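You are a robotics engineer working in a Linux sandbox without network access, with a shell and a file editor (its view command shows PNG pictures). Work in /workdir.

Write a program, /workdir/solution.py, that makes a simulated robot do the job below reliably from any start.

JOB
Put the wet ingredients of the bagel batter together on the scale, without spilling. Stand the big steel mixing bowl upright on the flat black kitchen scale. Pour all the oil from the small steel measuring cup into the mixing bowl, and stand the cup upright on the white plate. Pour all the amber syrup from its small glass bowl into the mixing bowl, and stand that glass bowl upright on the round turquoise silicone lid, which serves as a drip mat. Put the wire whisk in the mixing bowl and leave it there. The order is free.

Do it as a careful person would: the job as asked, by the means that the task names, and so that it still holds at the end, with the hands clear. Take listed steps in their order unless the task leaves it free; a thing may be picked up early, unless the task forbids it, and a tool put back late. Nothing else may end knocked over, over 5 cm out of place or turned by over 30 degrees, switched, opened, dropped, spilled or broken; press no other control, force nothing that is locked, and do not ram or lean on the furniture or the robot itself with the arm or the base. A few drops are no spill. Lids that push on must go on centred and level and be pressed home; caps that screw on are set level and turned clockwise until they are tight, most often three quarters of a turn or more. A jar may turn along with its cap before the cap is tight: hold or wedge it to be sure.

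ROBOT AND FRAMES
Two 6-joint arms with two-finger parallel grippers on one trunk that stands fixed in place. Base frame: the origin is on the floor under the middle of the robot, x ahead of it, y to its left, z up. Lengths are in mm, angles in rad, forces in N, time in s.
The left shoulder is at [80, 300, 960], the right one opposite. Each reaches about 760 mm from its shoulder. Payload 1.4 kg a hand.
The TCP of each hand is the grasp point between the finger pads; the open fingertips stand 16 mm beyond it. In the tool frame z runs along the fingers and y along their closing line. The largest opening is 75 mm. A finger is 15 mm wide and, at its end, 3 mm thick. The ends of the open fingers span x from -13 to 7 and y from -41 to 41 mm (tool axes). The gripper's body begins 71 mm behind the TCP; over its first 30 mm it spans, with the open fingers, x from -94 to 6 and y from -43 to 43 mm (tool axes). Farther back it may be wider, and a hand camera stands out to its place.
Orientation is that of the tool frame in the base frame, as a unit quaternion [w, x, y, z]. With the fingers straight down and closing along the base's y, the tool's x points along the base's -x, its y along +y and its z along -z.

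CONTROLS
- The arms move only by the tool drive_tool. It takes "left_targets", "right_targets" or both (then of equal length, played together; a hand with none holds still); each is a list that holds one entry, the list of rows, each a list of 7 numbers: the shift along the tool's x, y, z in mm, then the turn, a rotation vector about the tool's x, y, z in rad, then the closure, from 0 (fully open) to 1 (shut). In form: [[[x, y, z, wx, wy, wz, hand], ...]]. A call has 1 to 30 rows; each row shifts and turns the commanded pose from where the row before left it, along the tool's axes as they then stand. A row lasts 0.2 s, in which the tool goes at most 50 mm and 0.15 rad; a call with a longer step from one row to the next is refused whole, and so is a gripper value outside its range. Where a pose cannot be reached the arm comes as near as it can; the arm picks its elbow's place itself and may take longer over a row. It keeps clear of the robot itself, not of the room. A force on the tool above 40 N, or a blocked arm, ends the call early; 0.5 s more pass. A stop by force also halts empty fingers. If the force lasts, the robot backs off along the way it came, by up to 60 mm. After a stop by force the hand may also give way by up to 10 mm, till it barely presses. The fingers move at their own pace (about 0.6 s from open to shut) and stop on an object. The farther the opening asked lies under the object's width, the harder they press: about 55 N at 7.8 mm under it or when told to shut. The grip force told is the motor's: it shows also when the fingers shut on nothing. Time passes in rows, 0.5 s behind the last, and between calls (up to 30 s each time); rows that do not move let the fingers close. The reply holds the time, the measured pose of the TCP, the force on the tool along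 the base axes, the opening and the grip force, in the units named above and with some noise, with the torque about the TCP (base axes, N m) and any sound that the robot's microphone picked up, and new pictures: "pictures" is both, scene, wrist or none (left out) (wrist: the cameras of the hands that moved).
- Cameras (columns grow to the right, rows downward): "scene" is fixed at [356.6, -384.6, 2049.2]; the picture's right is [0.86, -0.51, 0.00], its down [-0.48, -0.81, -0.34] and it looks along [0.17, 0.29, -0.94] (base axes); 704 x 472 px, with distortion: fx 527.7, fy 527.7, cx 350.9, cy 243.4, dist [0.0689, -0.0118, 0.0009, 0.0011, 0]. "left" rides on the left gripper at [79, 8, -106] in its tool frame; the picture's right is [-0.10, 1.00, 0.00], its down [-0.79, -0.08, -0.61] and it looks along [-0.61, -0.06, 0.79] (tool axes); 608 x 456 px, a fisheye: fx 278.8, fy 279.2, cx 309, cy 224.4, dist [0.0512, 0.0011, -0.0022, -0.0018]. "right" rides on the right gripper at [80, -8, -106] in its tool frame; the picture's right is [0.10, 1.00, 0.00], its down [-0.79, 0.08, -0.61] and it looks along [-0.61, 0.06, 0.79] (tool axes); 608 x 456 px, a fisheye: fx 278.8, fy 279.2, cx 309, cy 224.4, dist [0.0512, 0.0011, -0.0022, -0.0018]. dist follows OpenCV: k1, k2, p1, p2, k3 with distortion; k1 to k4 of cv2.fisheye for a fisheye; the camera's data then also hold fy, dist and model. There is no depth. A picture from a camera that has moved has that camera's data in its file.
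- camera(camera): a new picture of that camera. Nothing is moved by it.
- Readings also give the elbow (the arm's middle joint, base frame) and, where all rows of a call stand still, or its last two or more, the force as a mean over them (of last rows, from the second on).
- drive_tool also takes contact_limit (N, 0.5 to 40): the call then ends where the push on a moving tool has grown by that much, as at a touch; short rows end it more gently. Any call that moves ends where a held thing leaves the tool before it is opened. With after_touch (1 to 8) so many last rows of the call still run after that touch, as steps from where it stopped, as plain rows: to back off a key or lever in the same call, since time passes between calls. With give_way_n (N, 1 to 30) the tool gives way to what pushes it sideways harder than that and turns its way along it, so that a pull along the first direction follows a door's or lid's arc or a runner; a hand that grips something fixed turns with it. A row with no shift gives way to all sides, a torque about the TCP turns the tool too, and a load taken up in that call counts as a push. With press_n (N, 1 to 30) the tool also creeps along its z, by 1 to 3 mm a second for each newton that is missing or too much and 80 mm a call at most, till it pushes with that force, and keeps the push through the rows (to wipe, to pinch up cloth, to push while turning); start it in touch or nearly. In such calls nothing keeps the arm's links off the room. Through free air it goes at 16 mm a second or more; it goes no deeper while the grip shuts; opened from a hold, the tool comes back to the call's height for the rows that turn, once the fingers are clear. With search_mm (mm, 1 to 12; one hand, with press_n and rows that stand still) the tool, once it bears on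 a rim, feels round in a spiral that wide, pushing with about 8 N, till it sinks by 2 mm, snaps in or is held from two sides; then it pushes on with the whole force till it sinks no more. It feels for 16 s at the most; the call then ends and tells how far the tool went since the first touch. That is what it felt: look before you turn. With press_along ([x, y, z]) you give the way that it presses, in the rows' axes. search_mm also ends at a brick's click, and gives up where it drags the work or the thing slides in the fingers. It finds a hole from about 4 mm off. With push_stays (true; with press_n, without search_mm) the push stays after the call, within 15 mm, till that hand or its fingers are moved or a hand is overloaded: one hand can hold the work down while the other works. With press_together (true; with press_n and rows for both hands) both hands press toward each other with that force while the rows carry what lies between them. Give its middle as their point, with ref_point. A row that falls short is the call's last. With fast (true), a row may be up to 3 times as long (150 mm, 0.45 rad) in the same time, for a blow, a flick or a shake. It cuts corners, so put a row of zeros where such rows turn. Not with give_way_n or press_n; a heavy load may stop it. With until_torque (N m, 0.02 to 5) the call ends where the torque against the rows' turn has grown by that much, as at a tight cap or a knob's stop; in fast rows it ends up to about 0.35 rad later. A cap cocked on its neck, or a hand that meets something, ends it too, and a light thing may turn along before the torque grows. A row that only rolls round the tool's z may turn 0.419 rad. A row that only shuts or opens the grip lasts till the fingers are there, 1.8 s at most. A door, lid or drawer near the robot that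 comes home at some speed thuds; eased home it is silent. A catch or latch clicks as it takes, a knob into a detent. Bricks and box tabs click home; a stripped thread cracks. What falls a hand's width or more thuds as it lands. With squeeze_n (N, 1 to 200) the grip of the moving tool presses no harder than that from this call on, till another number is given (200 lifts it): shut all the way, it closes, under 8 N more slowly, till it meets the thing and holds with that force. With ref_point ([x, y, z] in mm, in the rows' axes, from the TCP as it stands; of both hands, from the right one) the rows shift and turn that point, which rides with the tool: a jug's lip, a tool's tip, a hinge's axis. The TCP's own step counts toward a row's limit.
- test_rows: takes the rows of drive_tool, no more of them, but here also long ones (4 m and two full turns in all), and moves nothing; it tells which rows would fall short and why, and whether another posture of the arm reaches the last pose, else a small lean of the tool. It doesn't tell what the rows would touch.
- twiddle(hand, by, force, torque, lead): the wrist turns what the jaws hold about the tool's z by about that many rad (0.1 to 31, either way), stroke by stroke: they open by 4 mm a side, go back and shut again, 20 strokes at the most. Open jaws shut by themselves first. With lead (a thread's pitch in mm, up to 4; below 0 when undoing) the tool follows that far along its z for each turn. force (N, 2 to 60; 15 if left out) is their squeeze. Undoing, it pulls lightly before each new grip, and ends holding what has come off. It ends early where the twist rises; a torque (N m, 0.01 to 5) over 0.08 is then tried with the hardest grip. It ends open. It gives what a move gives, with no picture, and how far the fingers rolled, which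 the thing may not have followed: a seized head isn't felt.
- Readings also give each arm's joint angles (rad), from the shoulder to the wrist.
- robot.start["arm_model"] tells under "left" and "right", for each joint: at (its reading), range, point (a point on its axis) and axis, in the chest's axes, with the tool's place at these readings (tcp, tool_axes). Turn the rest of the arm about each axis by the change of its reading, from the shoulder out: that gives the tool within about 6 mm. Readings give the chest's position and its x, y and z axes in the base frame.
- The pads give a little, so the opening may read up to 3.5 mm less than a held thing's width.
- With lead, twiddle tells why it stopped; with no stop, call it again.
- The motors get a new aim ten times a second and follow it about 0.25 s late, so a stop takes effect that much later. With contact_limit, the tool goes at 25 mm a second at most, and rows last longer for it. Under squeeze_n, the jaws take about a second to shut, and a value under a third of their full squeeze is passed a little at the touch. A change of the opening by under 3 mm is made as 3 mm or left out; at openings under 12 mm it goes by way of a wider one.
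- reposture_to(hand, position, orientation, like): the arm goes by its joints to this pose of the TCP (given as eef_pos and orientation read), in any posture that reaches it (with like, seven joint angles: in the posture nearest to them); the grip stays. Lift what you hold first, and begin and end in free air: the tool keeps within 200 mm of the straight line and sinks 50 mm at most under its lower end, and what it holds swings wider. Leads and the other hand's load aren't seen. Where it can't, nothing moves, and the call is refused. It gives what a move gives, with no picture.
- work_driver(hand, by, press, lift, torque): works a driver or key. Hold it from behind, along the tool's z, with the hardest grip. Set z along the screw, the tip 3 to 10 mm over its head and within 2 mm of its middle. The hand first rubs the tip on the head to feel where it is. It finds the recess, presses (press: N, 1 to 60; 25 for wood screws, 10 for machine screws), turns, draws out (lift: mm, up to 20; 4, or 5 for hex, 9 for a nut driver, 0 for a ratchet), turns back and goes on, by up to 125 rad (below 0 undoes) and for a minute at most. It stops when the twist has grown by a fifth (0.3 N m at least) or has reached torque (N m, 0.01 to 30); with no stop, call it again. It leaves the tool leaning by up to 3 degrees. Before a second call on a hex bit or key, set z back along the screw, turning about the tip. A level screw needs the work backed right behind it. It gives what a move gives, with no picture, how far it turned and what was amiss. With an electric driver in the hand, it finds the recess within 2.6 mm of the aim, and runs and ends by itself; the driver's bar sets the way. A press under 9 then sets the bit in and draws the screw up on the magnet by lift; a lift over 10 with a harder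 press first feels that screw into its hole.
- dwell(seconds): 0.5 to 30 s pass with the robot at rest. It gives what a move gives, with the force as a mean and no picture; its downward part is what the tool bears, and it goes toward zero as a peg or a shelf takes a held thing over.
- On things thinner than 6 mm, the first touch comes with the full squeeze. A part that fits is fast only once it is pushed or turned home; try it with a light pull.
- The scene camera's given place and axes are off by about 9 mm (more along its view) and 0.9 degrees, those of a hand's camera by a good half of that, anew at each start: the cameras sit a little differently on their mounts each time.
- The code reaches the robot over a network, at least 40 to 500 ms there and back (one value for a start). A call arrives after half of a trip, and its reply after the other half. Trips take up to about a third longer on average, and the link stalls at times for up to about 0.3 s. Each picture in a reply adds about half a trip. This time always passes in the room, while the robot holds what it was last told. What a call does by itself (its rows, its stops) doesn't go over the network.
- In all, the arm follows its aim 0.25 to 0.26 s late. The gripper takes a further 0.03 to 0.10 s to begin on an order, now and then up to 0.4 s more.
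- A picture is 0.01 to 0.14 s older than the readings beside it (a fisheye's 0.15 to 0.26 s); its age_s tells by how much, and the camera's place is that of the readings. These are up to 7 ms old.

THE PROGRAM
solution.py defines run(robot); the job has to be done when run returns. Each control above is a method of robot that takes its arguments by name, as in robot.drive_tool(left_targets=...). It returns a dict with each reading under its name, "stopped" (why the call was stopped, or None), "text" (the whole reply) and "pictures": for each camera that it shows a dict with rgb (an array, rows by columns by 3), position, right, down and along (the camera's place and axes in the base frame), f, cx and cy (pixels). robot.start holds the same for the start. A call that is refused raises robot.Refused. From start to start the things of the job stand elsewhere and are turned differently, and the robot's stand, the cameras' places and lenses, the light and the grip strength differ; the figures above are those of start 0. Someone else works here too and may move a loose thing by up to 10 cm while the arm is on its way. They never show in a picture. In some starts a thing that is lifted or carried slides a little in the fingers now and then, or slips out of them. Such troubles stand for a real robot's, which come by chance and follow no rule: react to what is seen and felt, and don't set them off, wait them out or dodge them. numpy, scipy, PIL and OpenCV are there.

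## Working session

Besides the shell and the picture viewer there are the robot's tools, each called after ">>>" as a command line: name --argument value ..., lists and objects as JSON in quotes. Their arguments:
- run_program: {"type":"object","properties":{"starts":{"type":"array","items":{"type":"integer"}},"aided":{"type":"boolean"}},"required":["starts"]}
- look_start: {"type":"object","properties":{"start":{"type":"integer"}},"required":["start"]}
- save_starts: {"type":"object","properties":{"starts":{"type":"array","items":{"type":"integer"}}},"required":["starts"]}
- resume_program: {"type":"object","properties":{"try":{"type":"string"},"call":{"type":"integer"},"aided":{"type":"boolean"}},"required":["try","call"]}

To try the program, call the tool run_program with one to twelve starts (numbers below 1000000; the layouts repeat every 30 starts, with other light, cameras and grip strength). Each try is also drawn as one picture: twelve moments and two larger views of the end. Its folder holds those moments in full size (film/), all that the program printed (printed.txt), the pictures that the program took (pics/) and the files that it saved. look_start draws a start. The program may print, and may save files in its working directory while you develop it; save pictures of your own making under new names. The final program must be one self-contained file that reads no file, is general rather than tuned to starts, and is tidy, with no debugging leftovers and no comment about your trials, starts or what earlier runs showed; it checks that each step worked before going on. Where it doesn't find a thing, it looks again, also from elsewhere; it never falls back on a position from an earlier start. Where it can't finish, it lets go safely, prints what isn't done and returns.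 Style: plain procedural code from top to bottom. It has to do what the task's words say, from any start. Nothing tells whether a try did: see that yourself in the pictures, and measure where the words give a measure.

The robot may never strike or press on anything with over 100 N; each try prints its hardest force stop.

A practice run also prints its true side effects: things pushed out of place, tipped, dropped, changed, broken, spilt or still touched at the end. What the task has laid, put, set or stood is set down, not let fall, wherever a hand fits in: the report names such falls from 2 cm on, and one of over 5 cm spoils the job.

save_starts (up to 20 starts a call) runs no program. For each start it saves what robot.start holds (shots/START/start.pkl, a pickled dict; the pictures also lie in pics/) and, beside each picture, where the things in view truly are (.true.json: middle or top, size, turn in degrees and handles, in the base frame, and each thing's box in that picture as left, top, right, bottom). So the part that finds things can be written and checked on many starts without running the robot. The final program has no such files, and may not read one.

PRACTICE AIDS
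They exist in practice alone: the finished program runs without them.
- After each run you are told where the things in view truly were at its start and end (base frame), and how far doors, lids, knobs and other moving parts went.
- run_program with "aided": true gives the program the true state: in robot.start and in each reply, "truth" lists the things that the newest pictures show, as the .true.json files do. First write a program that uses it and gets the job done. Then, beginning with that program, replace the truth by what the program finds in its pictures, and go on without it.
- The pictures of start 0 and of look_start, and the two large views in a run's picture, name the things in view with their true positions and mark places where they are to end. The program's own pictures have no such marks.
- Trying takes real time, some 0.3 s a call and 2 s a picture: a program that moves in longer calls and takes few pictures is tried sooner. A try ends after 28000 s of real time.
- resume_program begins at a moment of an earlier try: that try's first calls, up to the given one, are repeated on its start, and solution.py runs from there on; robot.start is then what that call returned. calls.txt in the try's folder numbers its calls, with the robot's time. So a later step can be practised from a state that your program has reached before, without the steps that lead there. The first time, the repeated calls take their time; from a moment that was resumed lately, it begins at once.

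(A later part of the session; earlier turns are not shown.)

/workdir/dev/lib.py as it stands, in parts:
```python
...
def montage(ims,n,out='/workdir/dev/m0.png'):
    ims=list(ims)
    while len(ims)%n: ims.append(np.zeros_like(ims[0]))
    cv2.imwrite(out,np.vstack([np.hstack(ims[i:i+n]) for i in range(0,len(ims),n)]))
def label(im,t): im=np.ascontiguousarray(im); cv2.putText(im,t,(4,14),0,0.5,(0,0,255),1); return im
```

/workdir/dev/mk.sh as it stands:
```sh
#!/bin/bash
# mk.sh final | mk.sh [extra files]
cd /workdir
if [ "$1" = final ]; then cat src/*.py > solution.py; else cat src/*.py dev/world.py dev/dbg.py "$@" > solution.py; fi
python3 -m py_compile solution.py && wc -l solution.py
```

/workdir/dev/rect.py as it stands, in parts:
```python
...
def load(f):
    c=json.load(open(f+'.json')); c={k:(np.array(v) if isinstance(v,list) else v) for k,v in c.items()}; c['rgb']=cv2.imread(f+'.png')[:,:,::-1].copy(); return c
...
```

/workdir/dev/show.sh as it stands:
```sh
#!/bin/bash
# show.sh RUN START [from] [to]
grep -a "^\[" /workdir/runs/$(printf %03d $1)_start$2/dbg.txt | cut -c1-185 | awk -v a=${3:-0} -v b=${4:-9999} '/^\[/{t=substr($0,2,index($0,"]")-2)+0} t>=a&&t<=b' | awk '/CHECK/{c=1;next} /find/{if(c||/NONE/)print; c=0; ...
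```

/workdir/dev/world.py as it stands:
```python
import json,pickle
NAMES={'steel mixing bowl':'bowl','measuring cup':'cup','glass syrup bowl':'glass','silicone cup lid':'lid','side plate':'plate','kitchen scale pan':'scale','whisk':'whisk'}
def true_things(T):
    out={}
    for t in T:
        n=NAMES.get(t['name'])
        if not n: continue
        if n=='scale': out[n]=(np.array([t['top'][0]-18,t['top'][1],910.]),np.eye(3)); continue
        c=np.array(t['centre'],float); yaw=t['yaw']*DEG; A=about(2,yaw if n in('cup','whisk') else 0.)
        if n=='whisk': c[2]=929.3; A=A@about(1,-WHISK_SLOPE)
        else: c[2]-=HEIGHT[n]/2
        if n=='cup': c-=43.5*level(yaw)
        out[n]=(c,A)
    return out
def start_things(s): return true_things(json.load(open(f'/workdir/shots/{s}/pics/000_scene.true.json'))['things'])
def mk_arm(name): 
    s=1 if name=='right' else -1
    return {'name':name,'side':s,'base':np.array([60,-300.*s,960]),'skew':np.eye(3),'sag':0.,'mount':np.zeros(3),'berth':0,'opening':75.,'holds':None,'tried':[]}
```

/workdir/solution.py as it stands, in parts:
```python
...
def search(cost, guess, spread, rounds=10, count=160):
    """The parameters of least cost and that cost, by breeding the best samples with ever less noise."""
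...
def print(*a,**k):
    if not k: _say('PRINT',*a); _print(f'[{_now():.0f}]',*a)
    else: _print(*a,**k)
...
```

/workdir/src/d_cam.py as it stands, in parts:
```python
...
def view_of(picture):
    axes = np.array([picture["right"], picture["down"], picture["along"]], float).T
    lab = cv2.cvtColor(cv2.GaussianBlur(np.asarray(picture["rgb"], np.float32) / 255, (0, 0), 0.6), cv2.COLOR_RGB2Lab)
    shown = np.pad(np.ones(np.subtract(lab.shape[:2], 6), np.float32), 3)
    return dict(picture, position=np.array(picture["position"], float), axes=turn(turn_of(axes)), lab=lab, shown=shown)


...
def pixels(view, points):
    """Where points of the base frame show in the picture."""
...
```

```bash
cd /workdir; dev/show.sh 44 73 0 900 | cut -c1-220 | head -120
```

```text
[ 17.3] GRIP glass 8.9 right 1 [89. 35.  8. -3.]
[ 17.3] GRIP glass 8.5 right 1 [78. 35.  8. -4.]
[ 17.3] TAKE bowl call 12
[ 17.3] GRIP bowl 4.7 right 1 [91. 33. -0.  0.]
[ 60.3]   find radi bowl match 0.91 edge 0.68 at [ 517. -240.  910.] err [5. 4. 0.] moved [0. 0. 0.]
[ 61.8]   sight bowl 0.52 shift [-13. -12.   0.] skew [ 2.8 -1.2  2.7] sag 12.1 err [-8. -8.  0.]
[ 76.3]   settle 1 calls, off [ 0.1 -0.6  1.5] 0.3 deg
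[ 76.3]   find radi bowl match 0.91 edge 0.68 at [ 504. -253.  910.] err [-8. -9.  0.] moved [-0. -1.  0.]
[ 79.7]   settle 2 calls, off [0.8 0.7 1.1] 0.2 deg
[ 84.8]   lower 4 calls, left 0.6 lag 3.7
[ 90.7]   hold bowl 0.56 w 13.0 d 26 change [ -9.  28. -19.] [-6. -0. 10.] eb [ 12. -23. -29.] after [-5. -4. -4.] tilt 5->7 {'yaw': 95.0, 'tilt': 10, : [988.0, 1168
[ 90.7] PUT right call 29
[101.9]   settle 1 calls, off [-1.1 -0.8 -3.7] 1.5 deg
[102.7]   hold bowl 0.51 w 6.2 d 26 change [ -8. -34.  17.] [ 2. -5. -4.] eb [ 7. 28. 45.] after [ 2. -9. 35.] tilt 5->7 {'yaw': 46.0, 'tilt': 13, : [910.0, 1099.0]}
[119.3]   settle 9 calls, off [1.4 0.9 3.7] 1.2 deg
[128.2]   ANCHOR aim [ 33.  49.  40.  60. 129.  52.] read [ 33.  46.  37.  54. 131.  55.] time: 128.2
[129.1] PRINT Setback: the right arm: it did not get through
[129.1] PUT right call 52
[129.1]   find radi scale match 0.13 NONE
[136.4]   settle 3 calls, off [ 2.9  0.  -1.1] 0.2 deg
[137.2]   hold bowl 0.52 w 6.2 d 22 change [ 6. -6. -1.] [ 0. -1. -1.] eb [10. -6. 36.] after [  5. -10.  30.] tilt 6->6 {'yaw': 72.0, 'tilt': 8, : [933.0, 1094.0]}
[150.9]   settle 9 calls, off [0.3 1.2 2.4] 0.9 deg
[158.4]   lower 6 calls, left 8.1 lag 53.3
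[161.0] LET_GO right call 75
[161.0]   width 6.5
[170.7]   ** TRUE MOVE bowl [ 37.  24. -24.] to [652.  56. 928.] {'yaw': 72.0, 'tilt': 0, : [928.0, 1053.0]}
[170.7] GRIP glass 7.5 right 1 [100.  35.   1.  -5.]
[170.7] GRIP glass 7.8 right 1 [97. 35.  1. -5.]
[170.7] TAKE bowl call 81
[170.7] GRIP bowl 6.4 left 1 [13. 34. -0.  0.]
[213.9]   find radi bowl match 0.85 edge 0.67 at [644.  41. 928.] err [ -8. -15.   0.] moved [-0.  0.  0.]
[215.3]   sight bowl 0.55 shift [12. 27.  0.] skew [-0.7  3.1  2.5] sag -1.6 err [ 5. 12.  0.]
[227.5]   settle 2 calls, off [ 0.4 -0.1  0.3] 0.3 deg
[227.5]   find radi bowl match 0.83 edge 0.67 at [657.  68. 928.] err [ 5. 12.  0.] moved [0. 0. 0.]
[232.2]   settle 3 calls, off [ 0.7 -0.2 -1.5] 0.1 deg
[237.4]   lower 4 calls, left 0.9 lag 6.3
[243.4]   hold bowl 0.60 w 7.8 d 27 change [3. 6. 1.] [ 1. -1. -2.] eb [-7.  5. 10.] after [-2.  9.  8.] tilt 3->5 {'yaw': 73.0, 'tilt': 5, : [965.0, 1122.0]}
[243.4] PUT left call 100
[252.8]   settle 3 calls, off [ 1.5  0.  -3.2] 0.2 deg
[253.6]   hold bowl 0.62 w 7.8 d 16 change [ 23. -25.   4.] [ 8.  5. -7.] eb [ 9. 11. 10.] after [ -6.  10. -22.] tilt 6->8 {'yaw': 71.0, 'tilt': 5, : [960.0, 1114.0
[260.1]   settle 2 calls, off [-0.5 -0.4 -1.2] 0.5 deg
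[265.0]   lower 4 calls, left 0.3 lag -38.9
[267.6] LET_GO left call 113
[267.6]   width 7.8
[277.7]   ** TRUE MOVE bowl [ 10.   3. -47.] to [637.  45. 928.] {'yaw': 74.0, 'tilt': 0, : [928.0, 1053.0]}
[277.7] GRIP glass 9.1 right 1 [85. 35. 10. -3.]
[277.7] GRIP glass 9.9 right 1 [81. 35.  9. -2.]
[277.7] TAKE glass call 119
[277.7] GRIP glass 9.1 right 1 [85. 35. 10. -3.]
[318.2]   find radi glass match 0.97 edge 0.65 at [719. -97. 910.] err [ 2. 13.  0.] moved [-0.  0.  0.]
[319.6]   sight glass 0.63 shift [-4. -5.  0.] skew [4.3 4.  0. ] sag 20.7 err [-1.  8.  0.]
[328.4]   settle 1 calls, off [ 0.3 -1.1 -2.1] 0.2 deg
[328.4]   find radi glass match 0.78 edge 0.62 at [ 715. -103.  910.] err [-2.  7.  0.] moved [-0. -1.  0.]
[329.8]   sight glass 0.52 shift [2. 1. 0.] skew [4.  5.1 1.1] sag 23.7 err [1. 9. 0.]
[336.1]   settle 3 calls, off [ 0.9 -0.  -1.7] 0.3 deg
[340.2]   lower 3 calls, left -0.1 lag 5.2
[346.0]   hold glass 0.47 w 5.6 d 14 change [-1.  2.  0.] [ 0.  1. -0.] eb [3. 6. 0.] after [4. 8. 1.] tilt 2->3 {'yaw': -100.0, 'tilt': 2, : [963.0, 1018.0]}
[346.0] POUR right call 136
[346.0]   pour plan off 14
[360.7]   settle 2 calls, off [-0.6  1.1  0.7] 0.3 deg
[360.7]   find radi bowl match 0.82 edge 0.66 at [641.  53. 928.] err [4. 8. 0.] moved [ 0. -1.  0.]
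[406.6] PUT right call 147
[412.3]   find radi lid match 0.99 edge 0.54 at [ 726. -261.  910.] err [-3. 12.  0.] moved [-1. -1.  0.]
[413.6]   sight lid 0.56 shift [ -2. -14.   0.] skew [1.7 5.  3.6] sag 15.9 err [-4. -2.  0.]
[415.6]   hold glass 0.49 w 4.3 d 14 change [-2. -3.  6.] [ 0. -6. -2.] eb [-3.  6.  8.] after [3. 3. 5.] tilt 11->5 {'yaw': -98.0, 'tilt': 4, : [993.0, 1051.0]}
[422.5]   settle 1 calls, off [-1.3  0.6  0.7] 0.2 deg
[422.5]   find radi lid match 0.71 edge 0.54 at [ 722. -276.  910.] err [-7. -3.  0.] moved [-3. -1.  0.]
[423.9]   sight lid 0.44 shift [9. 1. 0.] skew [3.  3.8 1.3] sag 20.0 err [ 4. -0.  0.]
[425.8]   hold glass 0.46 w 4.3 d 12 change [ 1.  1. -1.] [-1.  0.  1.] eb [ 4. -2.  4.] after [ 3. -0.  4.] tilt 4->4 {'yaw': -126.0, 'tilt': 5, : [951.0, 1009.0]}
[430.5]   settle 2 calls, off [-0.2  1.4  2.4] 0.5 deg
[435.4]   lower 4 calls, left 3.9 lag 7.5
[436.6] LET_GO right call 164
[436.6]   width 4.3
[446.1]   ** TRUE MOVE glass [ 11.   4. -25.] to [ 730. -272.  930.] {'yaw': -126.0, 'tilt': 0, : [930.0, 980.0]}
[446.1] TAKE cup call 169
[446.1] GRIP cup 10.6 left -1 [-78.  41.   2.   4.]
[471.2]   find radi cup match 1.00 edge 0.49 at [706. 245. 910.] err [ 17. -15.   0.] moved [ 5. -7.  0.]
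[472.6]   sight cup 0.45 shift [-7.  6.  0.] skew [-1.3 -2.6  2.1] sag 3.6 err [ 4. -2.  0.]
[480.6]   settle 1 calls, off [ 0.4 -0.   0.3] 0.4 deg
[480.6]   find radi cup match 0.81 edge 0.50 at [698. 257. 910.] err [ 9. -3.  0.] moved [ 5. -1.  0.]
[482.2]   sight cup 0.43 shift [-3. -1.  0.] skew [-1.5 -1.7  2.2] sag -0.5 err [ 2. -2.  0.]
[486.5]   settle 1 calls, off [ 0.5 -0.9 -0.5] 0.3 deg
[491.6]   lower 4 calls, left -2.9 lag 4.1
[497.4]   hold cup 0.49 w 5.0 d 13 change [-0.  2.  6.] [-1. -0.  2.] eb [7. 3. 3.] after [10.  7. -1.] tilt 2->3 {'yaw': -19.0, 'tilt': 4, : [957.0, 1017.0]}
[497.4] POUR left call 185
[497.4]   pour plan off 18
[510.2]   settle 1 calls, off [ 1.3 -1.6 -1.2] 0.3 deg
[510.2]   find radi bowl match 0.81 edge 0.66 at [637.  45. 928.] err [0. 0. 0.] moved [ 1. -0.  0.]
[542.1] PUT left call 195
[548.2]   find radi plate match 0.89 edge 0.69 at [544. 331. 910.] err [ 6. -1.  0.] moved [ 0. -0.  0.]
[549.5]   sight plate 0.56 shift [-4.  1.  0.] skew [-1.6 -0.6  2.2] sag 0.1 err [ 1. -0.  0.]
[551.8]   hold cup 0.47 w 3.7 d 13 change [-3. -2.  6.] [ -0. -13.   2.] eb [-1.  1.  3.] after [ 4. -3. -0.] tilt 14->6 {'yaw': -66.0, 'tilt': 5, : [983.0, 1051.0]}
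[562.4]   settle 1 calls, off [-1.2 -0.1 -1.8] 0.4 deg
[562.4]   find radi plate match 0.66 edge 0.72 at [537. 332. 910.] err [-1. -0.  0.] moved [-2.  0.  0.]
[563.8]   sight plate 0.50 shift [ 3. -1.  0.] skew [-1.2 -0.   1.7] sag -0.5 err [ 4. -1.  0.]
[566.3]   hold cup 0.41 w 3.7 d 12 change [ 3.  2. -2.] [-0.  3.  0.] eb [11. -0. -7.] after [ 7. -3. -8.] tilt 4->3 {'yaw': 9.0, 'tilt': 5, : [955.0, 1022.0]}
[572.7]   settle 3 calls, off [-0.4 -0.5 -2.5] 0.4 deg
[577.4]   lower 4 calls, left -0.4 lag -0.2
[579.0] LET_GO left call 213
[579.0]   width 3.7
[587.9]   ** TRUE MOVE cup [  8.  -0. -46.] to [537. 331. 916.] {'yaw': 8.0, 'tilt': 0, : [916.0, 968.0]}
[587.9] TAKE whisk call 218
[587.9] GRIP whisk 23.1 left -1 [21. -7. -7. 11.]
[611.0]   handle 0.67 shift [3. 2.] err [3. 4.]
[616.9]   settle 1 calls, off [ 0.9 -1.  -1.8] 0.2 deg
[617.7]   handle 0.59 shift [-1.  0.] err [2. 4.]
[622.2]   settle 3 calls, off [-0.5 -0.8 -0.9] 0.6 deg
[627.6]   lower 3 calls, left 25.9 lag 31.7
[628.5]   handle 0.58 shift [ 5. -4.] err [ 7. -0.]
[633.9] PUT left call 233
[640.0]   find radi bowl match 0.91 edge 0.68 at [635.  46. 928.] err [-2.  1.  0.] moved [-0.  0.  0.]
[641.4]   sight bowl 0.48 shift [-1.  5.  0.] skew [-0.6  0.  -0.3] sag -0.2 err [-3.  6.  0.]
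[654.6]   settle 1 calls, off [ 0.1 -0.6 -2.6] 0.5 deg
[654.6]   find radi bowl match 0.85 edge 0.68 at [634.  51. 928.] err [-3.  6.  0.] moved [-0.  0.  0.]
[657.6]   settle 2 calls, off [ 1.3 -0.1 -1.3] 0.1 deg
[662.0]   lower 4 calls, left -2.4 lag -1.3
[663.6] LET_GO left call 246
[663.6]   width 19.8
[676.9]   ** TRUE MOVE whisk [6. 1. 0.] to [605.  -1. 929.] {'yaw': 52.0, 'tilt': 66, : [908.0, 1137.0]}
[676.9]     leaning 0.44
```

```bash
cd /workdir; mkdir -p old/v20 && cp src/*.py old/v20/; dev/mk.sh final; python3 -m pyflakes solution.py 2>&1 | head; python3 - <<'E'
import ast,re,collections
s=open('solution.py').read(); t=ast.parse(s)
names=collections.Counter(n.id for n in ast.walk(t) if isinstance(n,ast.Name) and isinstance(n.ctx,ast.Load))
top=[]
for n in t.body:
    if isinstance(n,(ast.FunctionDef,ast.ClassDef)): top.append(n.name)
    if isinstance(n,ast.Assign):
        for x in ast.walk(n.targets[0]):
            if isinstance(x,ast.Name): top.append(x.id)
print('unused top',[x for x in top if not names[x]])
print('dups',[x for x,c in collections.Counter(top).items() if c>1])
for f in ast.walk(t):
    if isinstance(f,ast.FunctionDef):
        loads={n.id for n in ast.walk(f) if isinstance(n,ast.Name) and isinstance(n.ctx,ast.Load)}
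        st={n.id for n in ast.walk(f) if isinstance(n,ast.Name) and isinstance(n.ctx,ast.Store)}|{a.arg for a in f.args.args}
        u=st-loads-{'_'}
        if u: print(f.name,u)
print(max(len(l) for l in s.splitlines()), sum(len(l)>125 for l in s.splitlines()), len(s))
print([l for l in s.splitlines() if re.search(r'truth|open\(|pickle|trial|debug',l)])
E
```

```text
1404 solution.py
python3.13: No module named pyflakes
unused top ['run']
dups []
handle_grip {'name'}
134 13 68100
[]
```

>>> run_program --starts '[199,205,207,208,209,211]'

```text
start 199: the simulator could not run this start; take another

start 205: the program ran to its end; ended at 516 s after 186 calls; force stops 0; side effects: none; picture: runs/045_start205/film.png
truly, at the start (base frame, mm): steel mixing bowl middle [510.0, -320.0, 972.0], turned -90.0 degrees; kitchen scale pan top [628.0, -60.0, 928.0], turned -90.0 degrees; measuring cup middle [732.0, 160.0, 936.0], turned 0.0 degrees; side plate middle [486.0, 273.0, 920.0], turned -30.0 degrees; glass syrup bowl middle [724.0, -220.0, 935.0], turned 129.0 degrees; silicone cup lid middle [736.0, -376.0, 920.0], turned -178.0 degrees; whisk middle [440.0, -50.0, 937.0], turned 90.0 degrees; baking unit top drawer middle [609.0, 250.0, 723.0], slid to 0.0 (shut 0.0, open 380.0)
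truly, at the end (base frame, mm): steel mixing bowl middle [628.0, -68.0, 990.0], turned -60.0 degrees; kitchen scale pan top [628.0, -60.0, 928.0], turned -90.0 degrees; measuring cup middle [525.0, 262.0, 942.0], turned -12.0 degrees; side plate middle [486.0, 273.0, 920.0], turned -30.0 degrees; glass syrup bowl middle [732.0, -382.0, 955.0], turned 92.0 degrees; silicone cup lid middle [737.0, -376.0, 920.0], turned -178.0 degrees; whisk middle [635.0, -125.0, 1023.0], turned 84.0 degrees
truly, parts that move: baking unit top drawer slides from 0 (shut) to 380 (open) mm: 0 at the start, 0 to 0 on the way, 0 at the end; kitchen scale tare button slides from 0 (shut) to 2 (open) mm: -0 at the start, -0 to -0 on the way, -0 at the end; bowl cupboard drawer slides from 0 (shut) to 380 (open) mm: 0 at the start, 0 to 0 on the way, 0 at the end
All four steps are done.

start 207: the program ran to its end; ended at 559 s after 185 calls; force stops 0; side effects: none; picture: runs/045_start207/film.png
truly, at the start (base frame, mm): steel mixing bowl middle [510.0, -320.0, 972.0], turned -90.0 degrees; kitchen scale pan top [628.0, -60.0, 928.0], turned -90.0 degrees; measuring cup middle [732.0, 160.0, 936.0], turned 0.0 degrees; side plate middle [488.0, 249.0, 920.0], turned 62.0 degrees; glass syrup bowl middle [714.0, -223.0, 935.0], turned 128.0 degrees; silicone cup lid middle [728.0, -414.0, 920.0], turned -80.0 degrees; whisk middle [440.0, -50.0, 937.0], turned 90.0 degrees; baking unit top drawer middle [609.0, 250.0, 723.0], slid to 0.0 (shut 0.0, open 380.0)
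truly, at the end (base frame, mm): steel mixing bowl middle [631.0, -73.0, 990.0], turned -95.0 degrees; kitchen scale pan top [628.0, -60.0, 928.0], turned -90.0 degrees; measuring cup middle [526.0, 242.0, 942.0], turned -10.0 degrees; side plate middle [488.0, 249.0, 920.0], turned 62.0 degrees; glass syrup bowl middle [722.0, -413.0, 955.0], turned 83.0 degrees; silicone cup lid middle [729.0, -414.0, 920.0], turned -80.0 degrees; whisk middle [627.0, -129.0, 1024.0], turned 94.0 degrees
truly, parts that move: baking unit top drawer slides from 0 (shut) to 380 (open) mm: 0 at the start, 0 to 0 on the way, 0 at the end; kitchen scale tare button slides from 0 (shut) to 2 (open) mm: -0 at the start, -0 to -0 on the way, -0 at the end; bowl cupboard drawer slides from 0 (shut) to 380 (open) mm: 0 at the start, 0 to 0 on the way, 0 at the end
All four steps are done.

start 208: the program ran to its end; ended at 582 s after 179 calls; force stops 0; side effects: none; picture: runs/045_start208/film.png
truly, at the start (base frame, mm): steel mixing bowl middle [481.0, -266.0, 972.0], turned -180.0 degrees; kitchen scale pan top [628.0, 40.0, 928.0], turned -90.0 degrees; measuring cup middle [732.0, 260.0, 936.0], turned 0.0 degrees; side plate middle [505.0, 434.0, 920.0], turned -97.0 degrees; glass syrup bowl middle [743.0, -111.0, 935.0], turned 6.0 degrees; silicone cup lid middle [696.0, -383.0, 920.0], turned -176.0 degrees; whisk middle [440.0, 50.0, 937.0], turned 90.0 degrees; kitchen scale tare button middle [524.0, -15.0, 929.0], slid to -0.0 (shut 0.0, open 2.0); kitchen scale middle [610.0, 40.0, 919.0], turned -90.0 degrees; baking unit top drawer middle [609.0, 350.0, 723.0], slid to 0.0 (shut 0.0, open 380.0)
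truly, at the end (base frame, mm): steel mixing bowl middle [641.0, 39.0, 990.0], turned -125.0 degrees; kitchen scale pan top [628.0, 40.0, 928.0], turned -90.0 degrees; measuring cup middle [540.0, 431.0, 942.0], turned 1.0 degrees; side plate middle [505.0, 434.0, 920.0], turned -97.0 degrees; glass syrup bowl middle [699.0, -384.0, 955.0], turned 8.0 degrees; silicone cup lid middle [696.0, -383.0, 920.0], turned -176.0 degrees; whisk middle [591.0, 62.0, 1025.0], turned -18.0 degrees
truly, parts that move: kitchen scale tare button slides from 0 (shut) to 2 (open) mm: -0 at the start, -0 to -0 on the way, -0 at the end; baking unit top drawer slides from 0 (shut) to 380 (open) mm: 0 at the start, 0 to 0 on the way, 0 at the end; bowl cupboard drawer slides from 0 (shut) to 380 (open) mm: 0 at the start, 0 to 0 on the way, 0 at the end
All four steps are done.

start 209: the program ran to its end; ended at 737 s after 247 calls; force stops 0; side effects: none; picture: runs/045_start209/film.png
truly, at the start (base frame, mm): steel mixing bowl middle [511.0, -347.0, 972.0], turned 86.0 degrees; kitchen scale pan top [628.0, 40.0, 928.0], turned -90.0 degrees; measuring cup middle [732.0, 260.0, 936.0], turned 0.0 degrees; side plate middle [485.0, 348.0, 920.0], turned 135.0 degrees; glass syrup bowl middle [763.0, -106.0, 935.0], turned 173.0 degrees; silicone cup lid middle [719.0, -278.0, 920.0], turned 92.0 degrees; whisk middle [440.0, 50.0, 937.0], turned 90.0 degrees; kitchen scale tare button middle [524.0, -15.0, 929.0], slid to -0.0 (shut 0.0, open 2.0); kitchen scale middle [610.0, 40.0, 919.0], turned -90.0 degrees; baking unit top drawer middle [609.0, 350.0, 723.0], slid to 0.0 (shut 0.0, open 380.0)
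truly, at the end (base frame, mm): steel mixing bowl middle [643.0, 54.0, 990.0], turned 123.0 degrees; kitchen scale pan top [628.0, 40.0, 928.0], turned -90.0 degrees; measuring cup middle [515.0, 338.0, 942.0], turned -19.0 degrees; side plate middle [485.0, 348.0, 920.0], turned 135.0 degrees; glass syrup bowl middle [717.0, -282.0, 955.0], turned -170.0 degrees; silicone cup lid middle [719.0, -278.0, 920.0], turned 92.0 degrees; whisk middle [613.0, 18.0, 1028.0], turned 56.0 degrees
truly, parts that move: kitchen scale tare button slides from 0 (shut) to 2 (open) mm: -0 at the start, -0 to -0 on the way, -0 at the end; baking unit top drawer slides from 0 (shut) to 380 (open) mm: 0 at the start, 0 to 0 on the way, 0 at the end; bowl cupboard drawer slides from 0 (shut) to 380 (open) mm: 0 at the start, 0 to 0 on the way, 0 at the end
Setback: the fingers missed the bowl
All four steps are done.

start 211: the program ran to its end; ended at 670 s after 222 calls; force stops 0; side effects: none; picture: runs/045_start211/film.png
truly, at the start (base frame, mm): steel mixing bowl middle [485.0, -458.0, 972.0], turned -5.0 degrees; kitchen scale pan top [628.0, -160.0, 928.0], turned -90.0 degrees; measuring cup middle [732.0, 60.0, 936.0], turned 0.0 degrees; side plate middle [506.0, 142.0, 920.0], turned -172.0 degrees; glass syrup bowl middle [796.0, -257.0, 935.0], turned -153.0 degrees; silicone cup lid middle [734.0, -445.0, 920.0], turned -4.0 degrees; whisk middle [440.0, -150.0, 937.0], turned 90.0 degrees; baking unit top drawer middle [609.0, 150.0, 723.0], slid to 0.0 (shut 0.0, open 380.0); bowl cupboard drawer middle [609.0, -475.0, 734.0], slid to 0.0 (shut 0.0, open 380.0)
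truly, at the end (base frame, mm): steel mixing bowl middle [633.0, -137.0, 990.0], turned 52.0 degrees; measuring cup middle [556.0, 140.0, 942.0], turned 3.0 degrees; side plate middle [506.0, 142.0, 920.0], turned -172.0 degrees; glass syrup bowl middle [727.0, -448.0, 955.0], turned 169.0 degrees; silicone cup lid middle [737.0, -446.0, 920.0], turned -4.0 degrees; whisk middle [630.0, -192.0, 1024.0], turned 84.0 degrees
truly, parts that move: baking unit top drawer slides from 0 (shut) to 380 (open) mm: 0 at the start, 0 to 0 on the way, 0 at the end; bowl cupboard drawer slides from 0 (shut) to 380 (open) mm: 0 at the start, 0 to 0 on the way, 0 at the end; kitchen scale tare button slides from 0 (shut) to 2 (open) mm: -0 at the start, -0 to -0 on the way, -0 at the end
All four steps are done.
```

View /workdir/runs/045_start211/film.png

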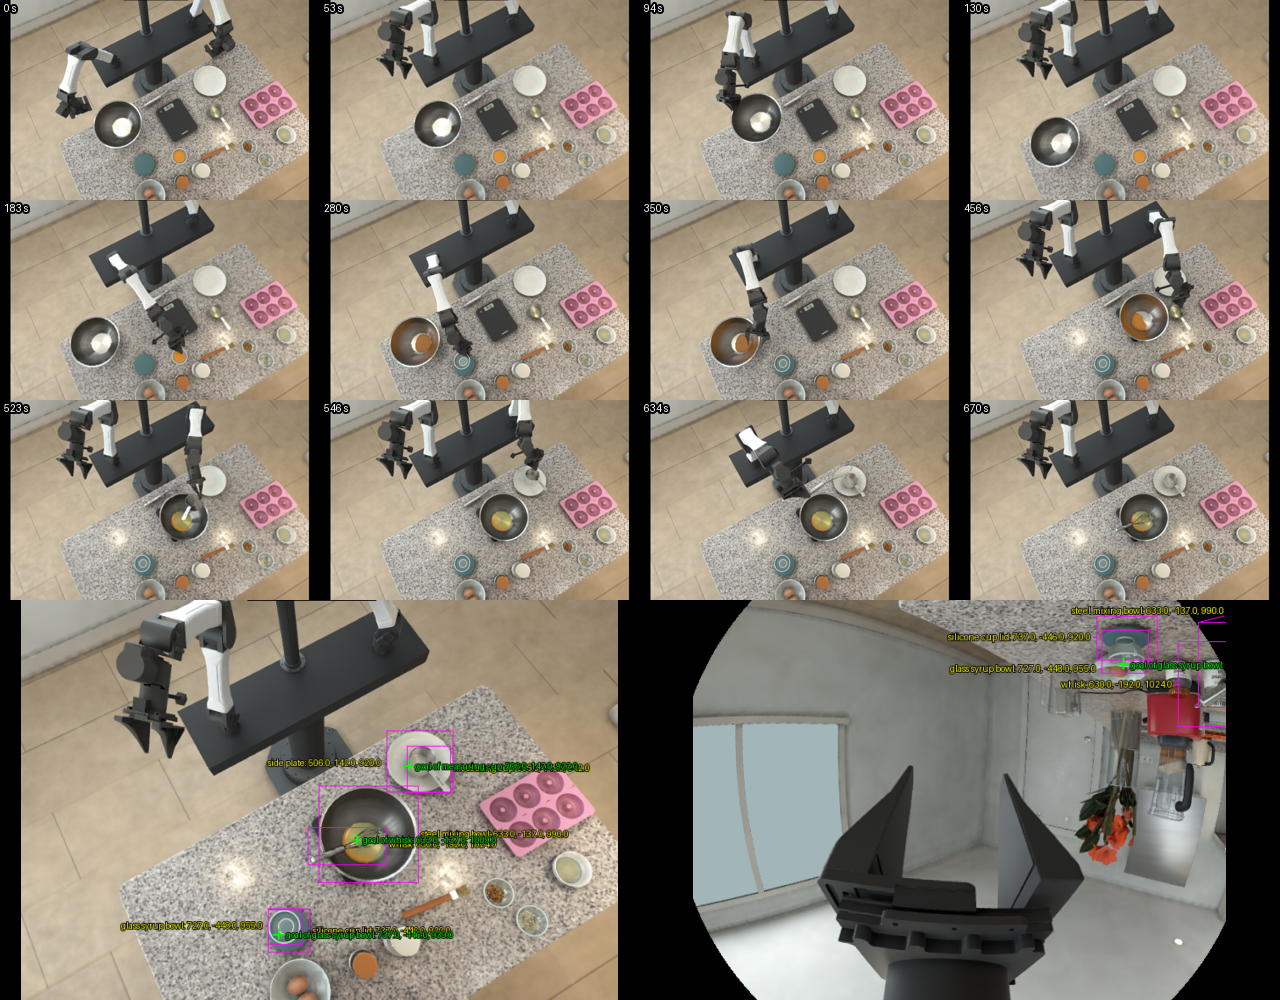

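```bash
cd /workdir; ls runs/045_start211 runs/045_start211/film; python3 -c "
from PIL import Image;import glob
for f in sorted(glob.glob('runs/045_start211/film/*'))[-3:]: print(f,Image.open(f).size)"
```

```text
runs/045_start211:
calls.txt
film
film.png
pics
printed.txt
solution.py

runs/045_start211/film:
00_0s.png
01_53s.png
02_94s.png
03_130s.png
04_183s.png
05_280s.png
06_350s.png
07_456s.png
08_523s.png
09_546s.png
10_634s.png
11_670s.png
runs/045_start211/film/09_546s.png (640, 400)
runs/045_start211/film/10_634s.png (640, 400)
runs/045_start211/film/11_670s.png (640, 400)
```

>>> run_program --starts '[214,219,220,229,234,236,231]'

```text
start 214: the program ran to its end; ended at 584 s after 188 calls; force stops 0; side effects: none; picture: runs/046_start214/film.png
truly, at the start (base frame, mm): steel mixing bowl middle [510.0, -220.0, 972.0], turned -90.0 degrees; kitchen scale pan top [628.0, 40.0, 928.0], turned -90.0 degrees; measuring cup middle [732.0, 260.0, 936.0], turned 0.0 degrees; side plate middle [480.0, 415.0, 920.0], turned -82.0 degrees; glass syrup bowl middle [788.0, -106.0, 935.0], turned 5.0 degrees; silicone cup lid middle [715.0, -274.0, 920.0], turned -8.0 degrees; whisk middle [440.0, 50.0, 937.0], turned 90.0 degrees; baking unit top drawer middle [609.0, 350.0, 723.0], slid to 0.0 (shut 0.0, open 380.0); bowl cupboard drawer middle [609.0, -275.0, 734.0], slid to 0.0 (shut 0.0, open 380.0); kitchen scale tare button middle [524.0, -15.0, 929.0], slid to -0.0 (shut 0.0, open 2.0); kitchen scale middle [610.0, 40.0, 919.0], turned -90.0 degrees
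truly, at the end (base frame, mm): steel mixing bowl middle [635.0, 36.0, 990.0], turned -2.0 degrees; kitchen scale pan top [628.0, 40.0, 928.0], turned -90.0 degrees; measuring cup middle [502.0, 456.0, 942.0], turned 63.0 degrees; side plate middle [480.0, 415.0, 920.0], turned -82.0 degrees; glass syrup bowl middle [714.0, -278.0, 955.0], turned 7.0 degrees; silicone cup lid middle [715.0, -274.0, 920.0], turned -9.0 degrees; whisk middle [584.0, 55.0, 1024.0], turned -22.0 degrees
truly, parts that move: baking unit top drawer slides from 0 (shut) to 380 (open) mm: 0 at the start, 0 to 0 on the way, 0 at the end; bowl cupboard drawer slides from 0 (shut) to 380 (open) mm: 0 at the start, 0 to 0 on the way, 0 at the end; kitchen scale tare button slides from 0 (shut) to 2 (open) mm: -0 at the start, -0 to -0 on the way, -0 at the end
All four steps are done.

start 219: the program ran to its end; ended at 768 s after 273 calls; force stops 0; side effects: none; picture: runs/046_start219/film.png
truly, at the start (base frame, mm): steel mixing bowl middle [510.0, -220.0, 972.0], turned -90.0 degrees; kitchen scale pan top [628.0, 40.0, 928.0], turned -90.0 degrees; measuring cup middle [732.0, 260.0, 936.0], turned 0.0 degrees; side plate middle [497.0, 361.0, 920.0], turned -176.0 degrees; glass syrup bowl middle [799.0, -87.0, 935.0], turned 68.0 degrees; silicone cup lid middle [723.0, -293.0, 920.0], turned -178.0 degrees; whisk middle [440.0, 50.0, 937.0], turned 90.0 degrees; baking unit top drawer middle [609.0, 350.0, 723.0], slid to 0.0 (shut 0.0, open 380.0); bowl cupboard drawer middle [609.0, -275.0, 734.0], slid to 0.0 (shut 0.0, open 380.0); kitchen scale tare button middle [524.0, -15.0, 929.0], slid to -0.0 (shut 0.0, open 2.0); kitchen scale middle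 [610.0, 40.0, 919.0], turned -90.0 degrees
truly, at the end (base frame, mm): steel mixing bowl middle [632.0, 41.0, 990.0], turned -21.0 degrees; kitchen scale pan top [628.0, 40.0, 928.0], turned -90.0 degrees; measuring cup middle [538.0, 356.0, 942.0], turned -8.0 degrees; side plate middle [497.0, 361.0, 920.0], turned -176.0 degrees; glass syrup bowl middle [720.0, -290.0, 955.0], turned 32.0 degrees; silicone cup lid middle [725.0, -293.0, 920.0], turned -178.0 degrees; whisk middle [609.0, -8.0, 1026.0], turned 53.0 degrees
truly, parts that move: baking unit top drawer slides from 0 (shut) to 380 (open) mm: 0 at the start, 0 to 0 on the way, 0 at the end; bowl cupboard drawer slides from 0 (shut) to 380 (open) mm: 0 at the start, 0 to 0 on the way, 0 at the end; kitchen scale tare button slides from 0 (shut) to 2 (open) mm: -0 at the start, -0 to -0 on the way, -0 at the end
All four steps are done.

start 220: the program ran to its end; ended at 677 s after 228 calls; force stops 0; side effects: none; picture: runs/046_start220/film.png
truly, at the start (base frame, mm): steel mixing bowl middle [510.0, -420.0, 972.0], turned -90.0 degrees; kitchen scale pan top [628.0, -160.0, 928.0], turned -90.0 degrees; measuring cup middle [732.0, 60.0, 936.0], turned 0.0 degrees; side plate middle [458.0, 202.0, 920.0], turned -83.0 degrees; glass syrup bowl middle [808.0, -283.0, 935.0], turned -8.0 degrees; silicone cup lid middle [713.0, -436.0, 920.0], turned 94.0 degrees; whisk middle [440.0, -150.0, 937.0], turned 90.0 degrees; baking unit top drawer middle [609.0, 150.0, 723.0], slid to 0.0 (shut 0.0, open 380.0); bowl cupboard drawer middle [609.0, -475.0, 734.0], slid to 0.0 (shut 0.0, open 380.0)
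truly, at the end (base frame, mm): steel mixing bowl middle [621.0, -153.0, 990.0], turned -82.0 degrees; kitchen scale pan top [628.0, -160.0, 928.0], turned -90.0 degrees; measuring cup middle [498.0, 223.0, 942.0], turned 38.0 degrees; side plate middle [458.0, 202.0, 920.0], turned -83.0 degrees; glass syrup bowl middle [707.0, -433.0, 955.0], turned -38.0 degrees; silicone cup lid middle [714.0, -436.0, 920.0], turned 94.0 degrees; whisk middle [599.0, -103.0, 1025.0], turned -59.0 degrees
truly, parts that move: baking unit top drawer slides from 0 (shut) to 380 (open) mm: 0 at the start, 0 to 0 on the way, 0 at the end; bowl cupboard drawer slides from 0 (shut) to 380 (open) mm: 0 at the start, 0 to 0 on the way, 0 at the end; kitchen scale tare button slides from 0 (shut) to 2 (open) mm: -0 at the start, -0 to -0 on the way, -0 at the end
Setback: the whisk does not show where it was
All four steps are done.

start 229: the simulator could not run this start; take another

start 234: the program ran to its end; ended at 624 s after 212 calls; force stops 0; side effects: none; picture: runs/046_start234/film.png
truly, at the start (base frame, mm): steel mixing bowl middle [510.0, -320.0, 972.0], turned -90.0 degrees; kitchen scale pan top [628.0, -60.0, 928.0], turned -90.0 degrees; measuring cup middle [732.0, 160.0, 936.0], turned 0.0 degrees; side plate middle [510.0, 292.0, 920.0], turned 19.0 degrees; glass syrup bowl middle [791.0, -147.0, 935.0], turned -30.0 degrees; silicone cup lid middle [720.0, -350.0, 920.0], turned -90.0 degrees; whisk middle [440.0, -50.0, 937.0], turned 90.0 degrees; baking unit top drawer middle [609.0, 250.0, 723.0], slid to 0.0 (shut 0.0, open 380.0)
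truly, at the end (base frame, mm): steel mixing bowl middle [638.0, -63.0, 990.0], turned 155.0 degrees; kitchen scale pan top [628.0, -60.0, 928.0], turned -90.0 degrees; measuring cup middle [557.0, 291.0, 942.0], turned -6.0 degrees; side plate middle [510.0, 292.0, 920.0], turned 19.0 degrees; glass syrup bowl middle [719.0, -345.0, 955.0], turned -80.0 degrees; silicone cup lid middle [721.0, -350.0, 920.0], turned -90.0 degrees; whisk middle [631.0, -117.0, 1024.0], turned 87.0 degrees
truly, parts that move: baking unit top drawer slides from 0 (shut) to 380 (open) mm: 0 at the start, 0 to 0 on the way, 0 at the end; kitchen scale tare button slides from 0 (shut) to 2 (open) mm: -0 at the start, -0 to -0 on the way, -0 at the end; bowl cupboard drawer slides from 0 (shut) to 380 (open) mm: 0 at the start, 0 to 0 on the way, 0 at the end
All four steps are done.

start 236: the program ran to its end; ended at 662 s after 231 calls; force stops 0; side effects: none; picture: runs/046_start236/film.png
truly, at the start (base frame, mm): steel mixing bowl middle [492.0, -509.0, 972.0], turned -174.0 degrees; kitchen scale pan top [628.0, -160.0, 928.0], turned -90.0 degrees; measuring cup middle [732.0, 60.0, 936.0], turned 0.0 degrees; side plate middle [504.0, 192.0, 920.0], turned -166.0 degrees; glass syrup bowl middle [786.0, -263.0, 935.0], turned 16.0 degrees; silicone cup lid middle [719.0, -502.0, 920.0], turned -96.0 degrees; whisk middle [440.0, -150.0, 937.0], turned 90.0 degrees; baking unit top drawer middle [609.0, 150.0, 723.0], slid to 0.0 (shut 0.0, open 380.0); bowl cupboard drawer middle [609.0, -475.0, 734.0], slid to 0.0 (shut 0.0, open 380.0)
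truly, at the end (base frame, mm): steel mixing bowl middle [623.0, -168.0, 990.0], turned -115.0 degrees; kitchen scale pan top [628.0, -160.0, 928.0], turned -90.0 degrees; measuring cup middle [548.0, 184.0, 942.0], turned -11.0 degrees; side plate middle [504.0, 192.0, 920.0], turned -166.0 degrees; glass syrup bowl middle [714.0, -501.0, 955.0], turned -19.0 degrees; silicone cup lid middle [721.0, -503.0, 920.0], turned -96.0 degrees; whisk middle [616.0, -223.0, 1024.0], turned 89.0 degrees
truly, parts that move: baking unit top drawer slides from 0 (shut) to 380 (open) mm: 0 at the start, 0 to 0 on the way, 0 at the end; bowl cupboard drawer slides from 0 (shut) to 380 (open) mm: 0 at the start, 0 to 0 on the way, 0 at the end; kitchen scale tare button slides from 0 (shut) to 2 (open) mm: -0 at the start, -0 to -0 on the way, -0 at the end
All four steps are done.

start 231: the program ran to its end; ended at 591 s after 210 calls; force stops 0; side effects: none; picture: runs/046_start231/film.png
truly, at the start (base frame, mm): steel mixing bowl middle [510.0, -220.0, 972.0], turned -90.0 degrees; kitchen scale pan top [628.0, 40.0, 928.0], turned -90.0 degrees; measuring cup middle [732.0, 260.0, 936.0], turned 0.0 degrees; side plate middle [494.0, 351.0, 920.0], turned -18.0 degrees; glass syrup bowl middle [740.0, -109.0, 935.0], turned 12.0 degrees; silicone cup lid middle [726.0, -246.0, 920.0], turned 0.0 degrees; whisk middle [440.0, 50.0, 937.0], turned 90.0 degrees; baking unit top drawer middle [609.0, 350.0, 723.0], slid to 0.0 (shut 0.0, open 380.0); bowl cupboard drawer middle [609.0, -275.0, 734.0], slid to 0.0 (shut 0.0, open 380.0); kitchen scale tare button middle [524.0, -15.0, 929.0], slid to -0.0 (shut 0.0, open 2.0); kitchen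 scale middle [610.0, 40.0, 919.0], turned -90.0 degrees
truly, at the end (base frame, mm): steel mixing bowl middle [631.0, 39.0, 990.0], turned -60.0 degrees; kitchen scale pan top [628.0, 40.0, 928.0], turned -90.0 degrees; measuring cup middle [540.0, 350.0, 942.0], turned 1.0 degrees; side plate middle [494.0, 351.0, 920.0], turned -18.0 degrees; glass syrup bowl middle [725.0, -248.0, 955.0], turned 10.0 degrees; silicone cup lid middle [729.0, -246.0, 920.0], turned -1.0 degrees; whisk middle [598.0, -4.0, 1024.0], turned 55.0 degrees
truly, parts that move: baking unit top drawer slides from 0 (shut) to 380 (open) mm: 0 at the start, 0 to 0 on the way, 0 at the end; bowl cupboard drawer slides from 0 (shut) to 380 (open) mm: 0 at the start, 0 to 0 on the way, 0 at the end; kitchen scale tare button slides from 0 (shut) to 2 (open) mm: -0 at the start, -0 to -0 on the way, -0 at the end
Setback: the right arm: stopped in row 11 (right hand): the held thing left the tool; the commanded pose is now the measured one
All four steps are done.
```

```bash
cd /workdir; cat dev/ends.py; ls runs/046_start231/pics | tail -5
```

```text
exec(open('/workdir/dev/lib.py').read())
run=int(sys.argv[1])
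for d in sorted(glob.glob(f'/workdir/runs/{run:03d}_start*'),key=lambda d:int(d.split('start')[1])):
    L=pickle.load(open(d+'/log.pkl','rb')); T=[e for e in L if e['kind']=='scene'][-1]['truth']
    if not T: continue
    print(d.split('start')[1],' '.join(f"{n} {(T[n][0]-T[TARGET[n]][0]-SEAT.get(TARGET[n],0)).round()}" for n in TARGET if n in T))
219_left.png
222_scene.json
222_scene.png
235_scene.json
235_scene.png
```

```bash
cd /workdir; cat > dev/endpics.py <<'E'
# endpics.py RUN... : crop of the last scene picture of each try, around the work area
exec(open('/workdir/dev/lib.py').read())
import json
ims=[]
for run in sys.argv[1:]:
  for d in sorted(glob.glob(f'/workdir/runs/{int(run):03d}_start*'),key=lambda d:int(d.split('start')[1])):
    fs=sorted(glob.glob(d+'/pics/*_scene.png'),key=lambda f:int(os.path.basename(f).split('_')[0]))
    if not fs: continue
    im=cv2.imread(fs[-1]); c=json.load(open(fs[-1][:-4]+'.json'))
    v=view_of(dict(c,rgb=im[...,::-1]))
    g=np.stack(np.meshgrid(np.linspace(380,840,230),np.linspace(580,-600,590),[930.],indexing='ij'),-1)[:,:,0][::-1]
    sp=pixels(v,g).astype(np.float32)
    ims.append(label(cv2.remap(im,sp,None,cv2.INTER_CUBIC),d.split('/')[-1]))
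montage(ims,2)
E
python3 dev/endpics.py 45 46
```

```text
(no output)
```

View /workdir/dev/m0.png

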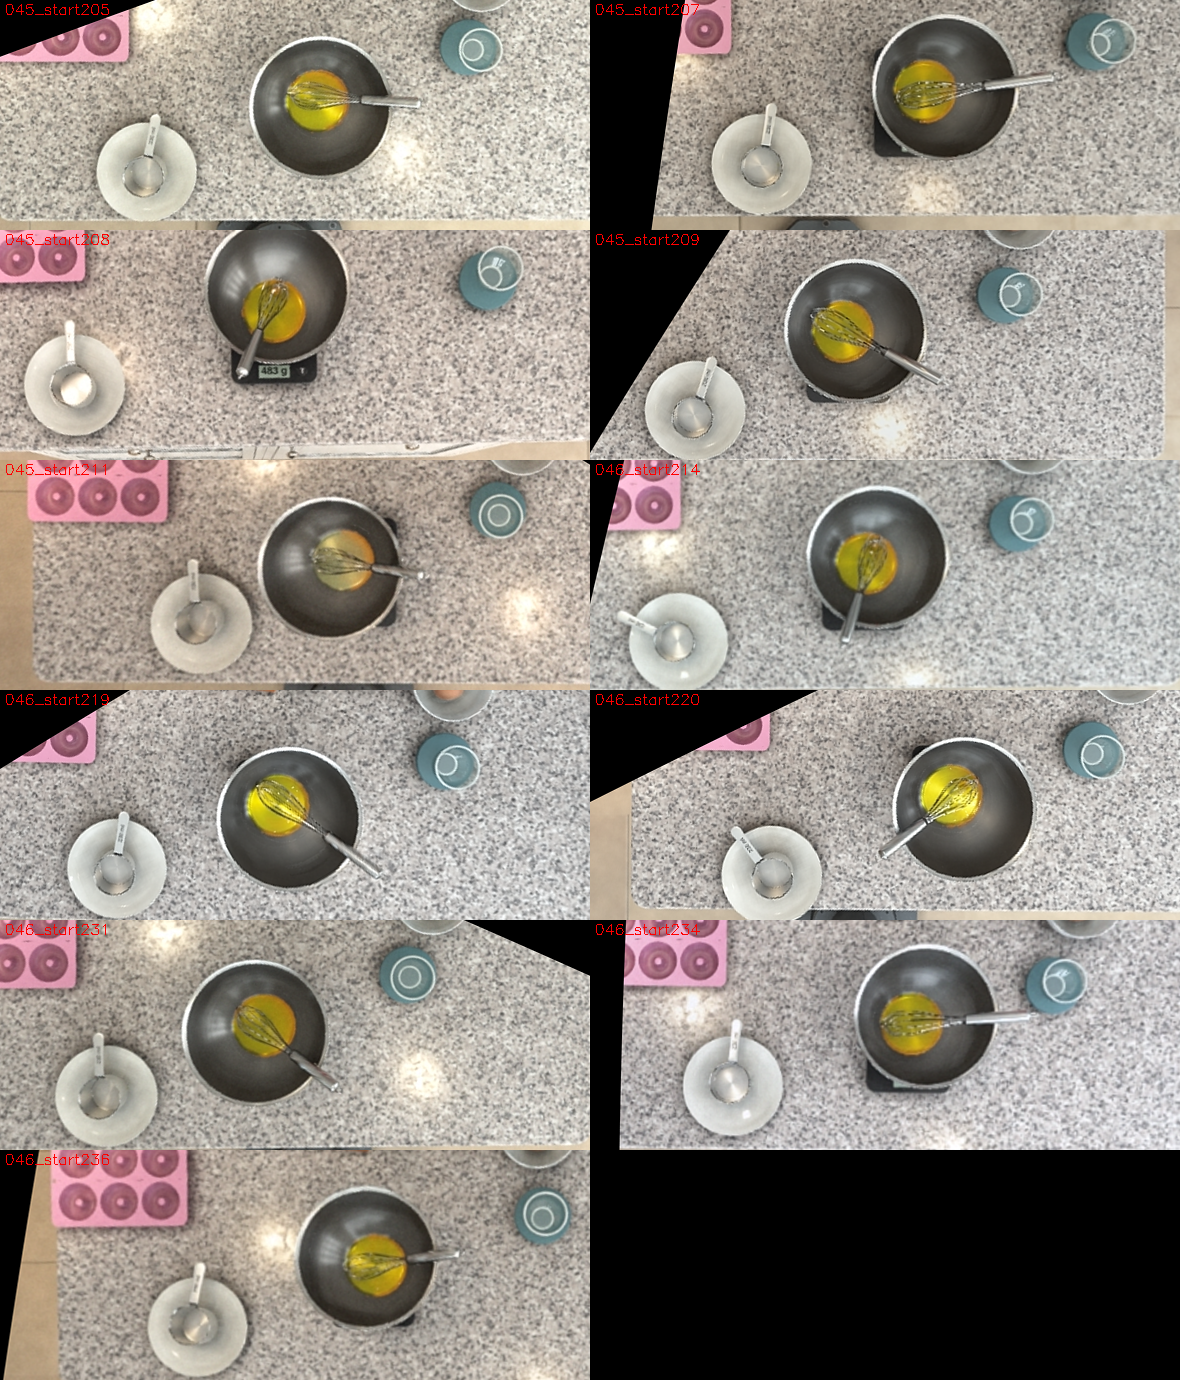

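```bash
cd /workdir; cp solution.py old/final_v20.py; dev/mk.sh
```

```text
1520 solution.py
```

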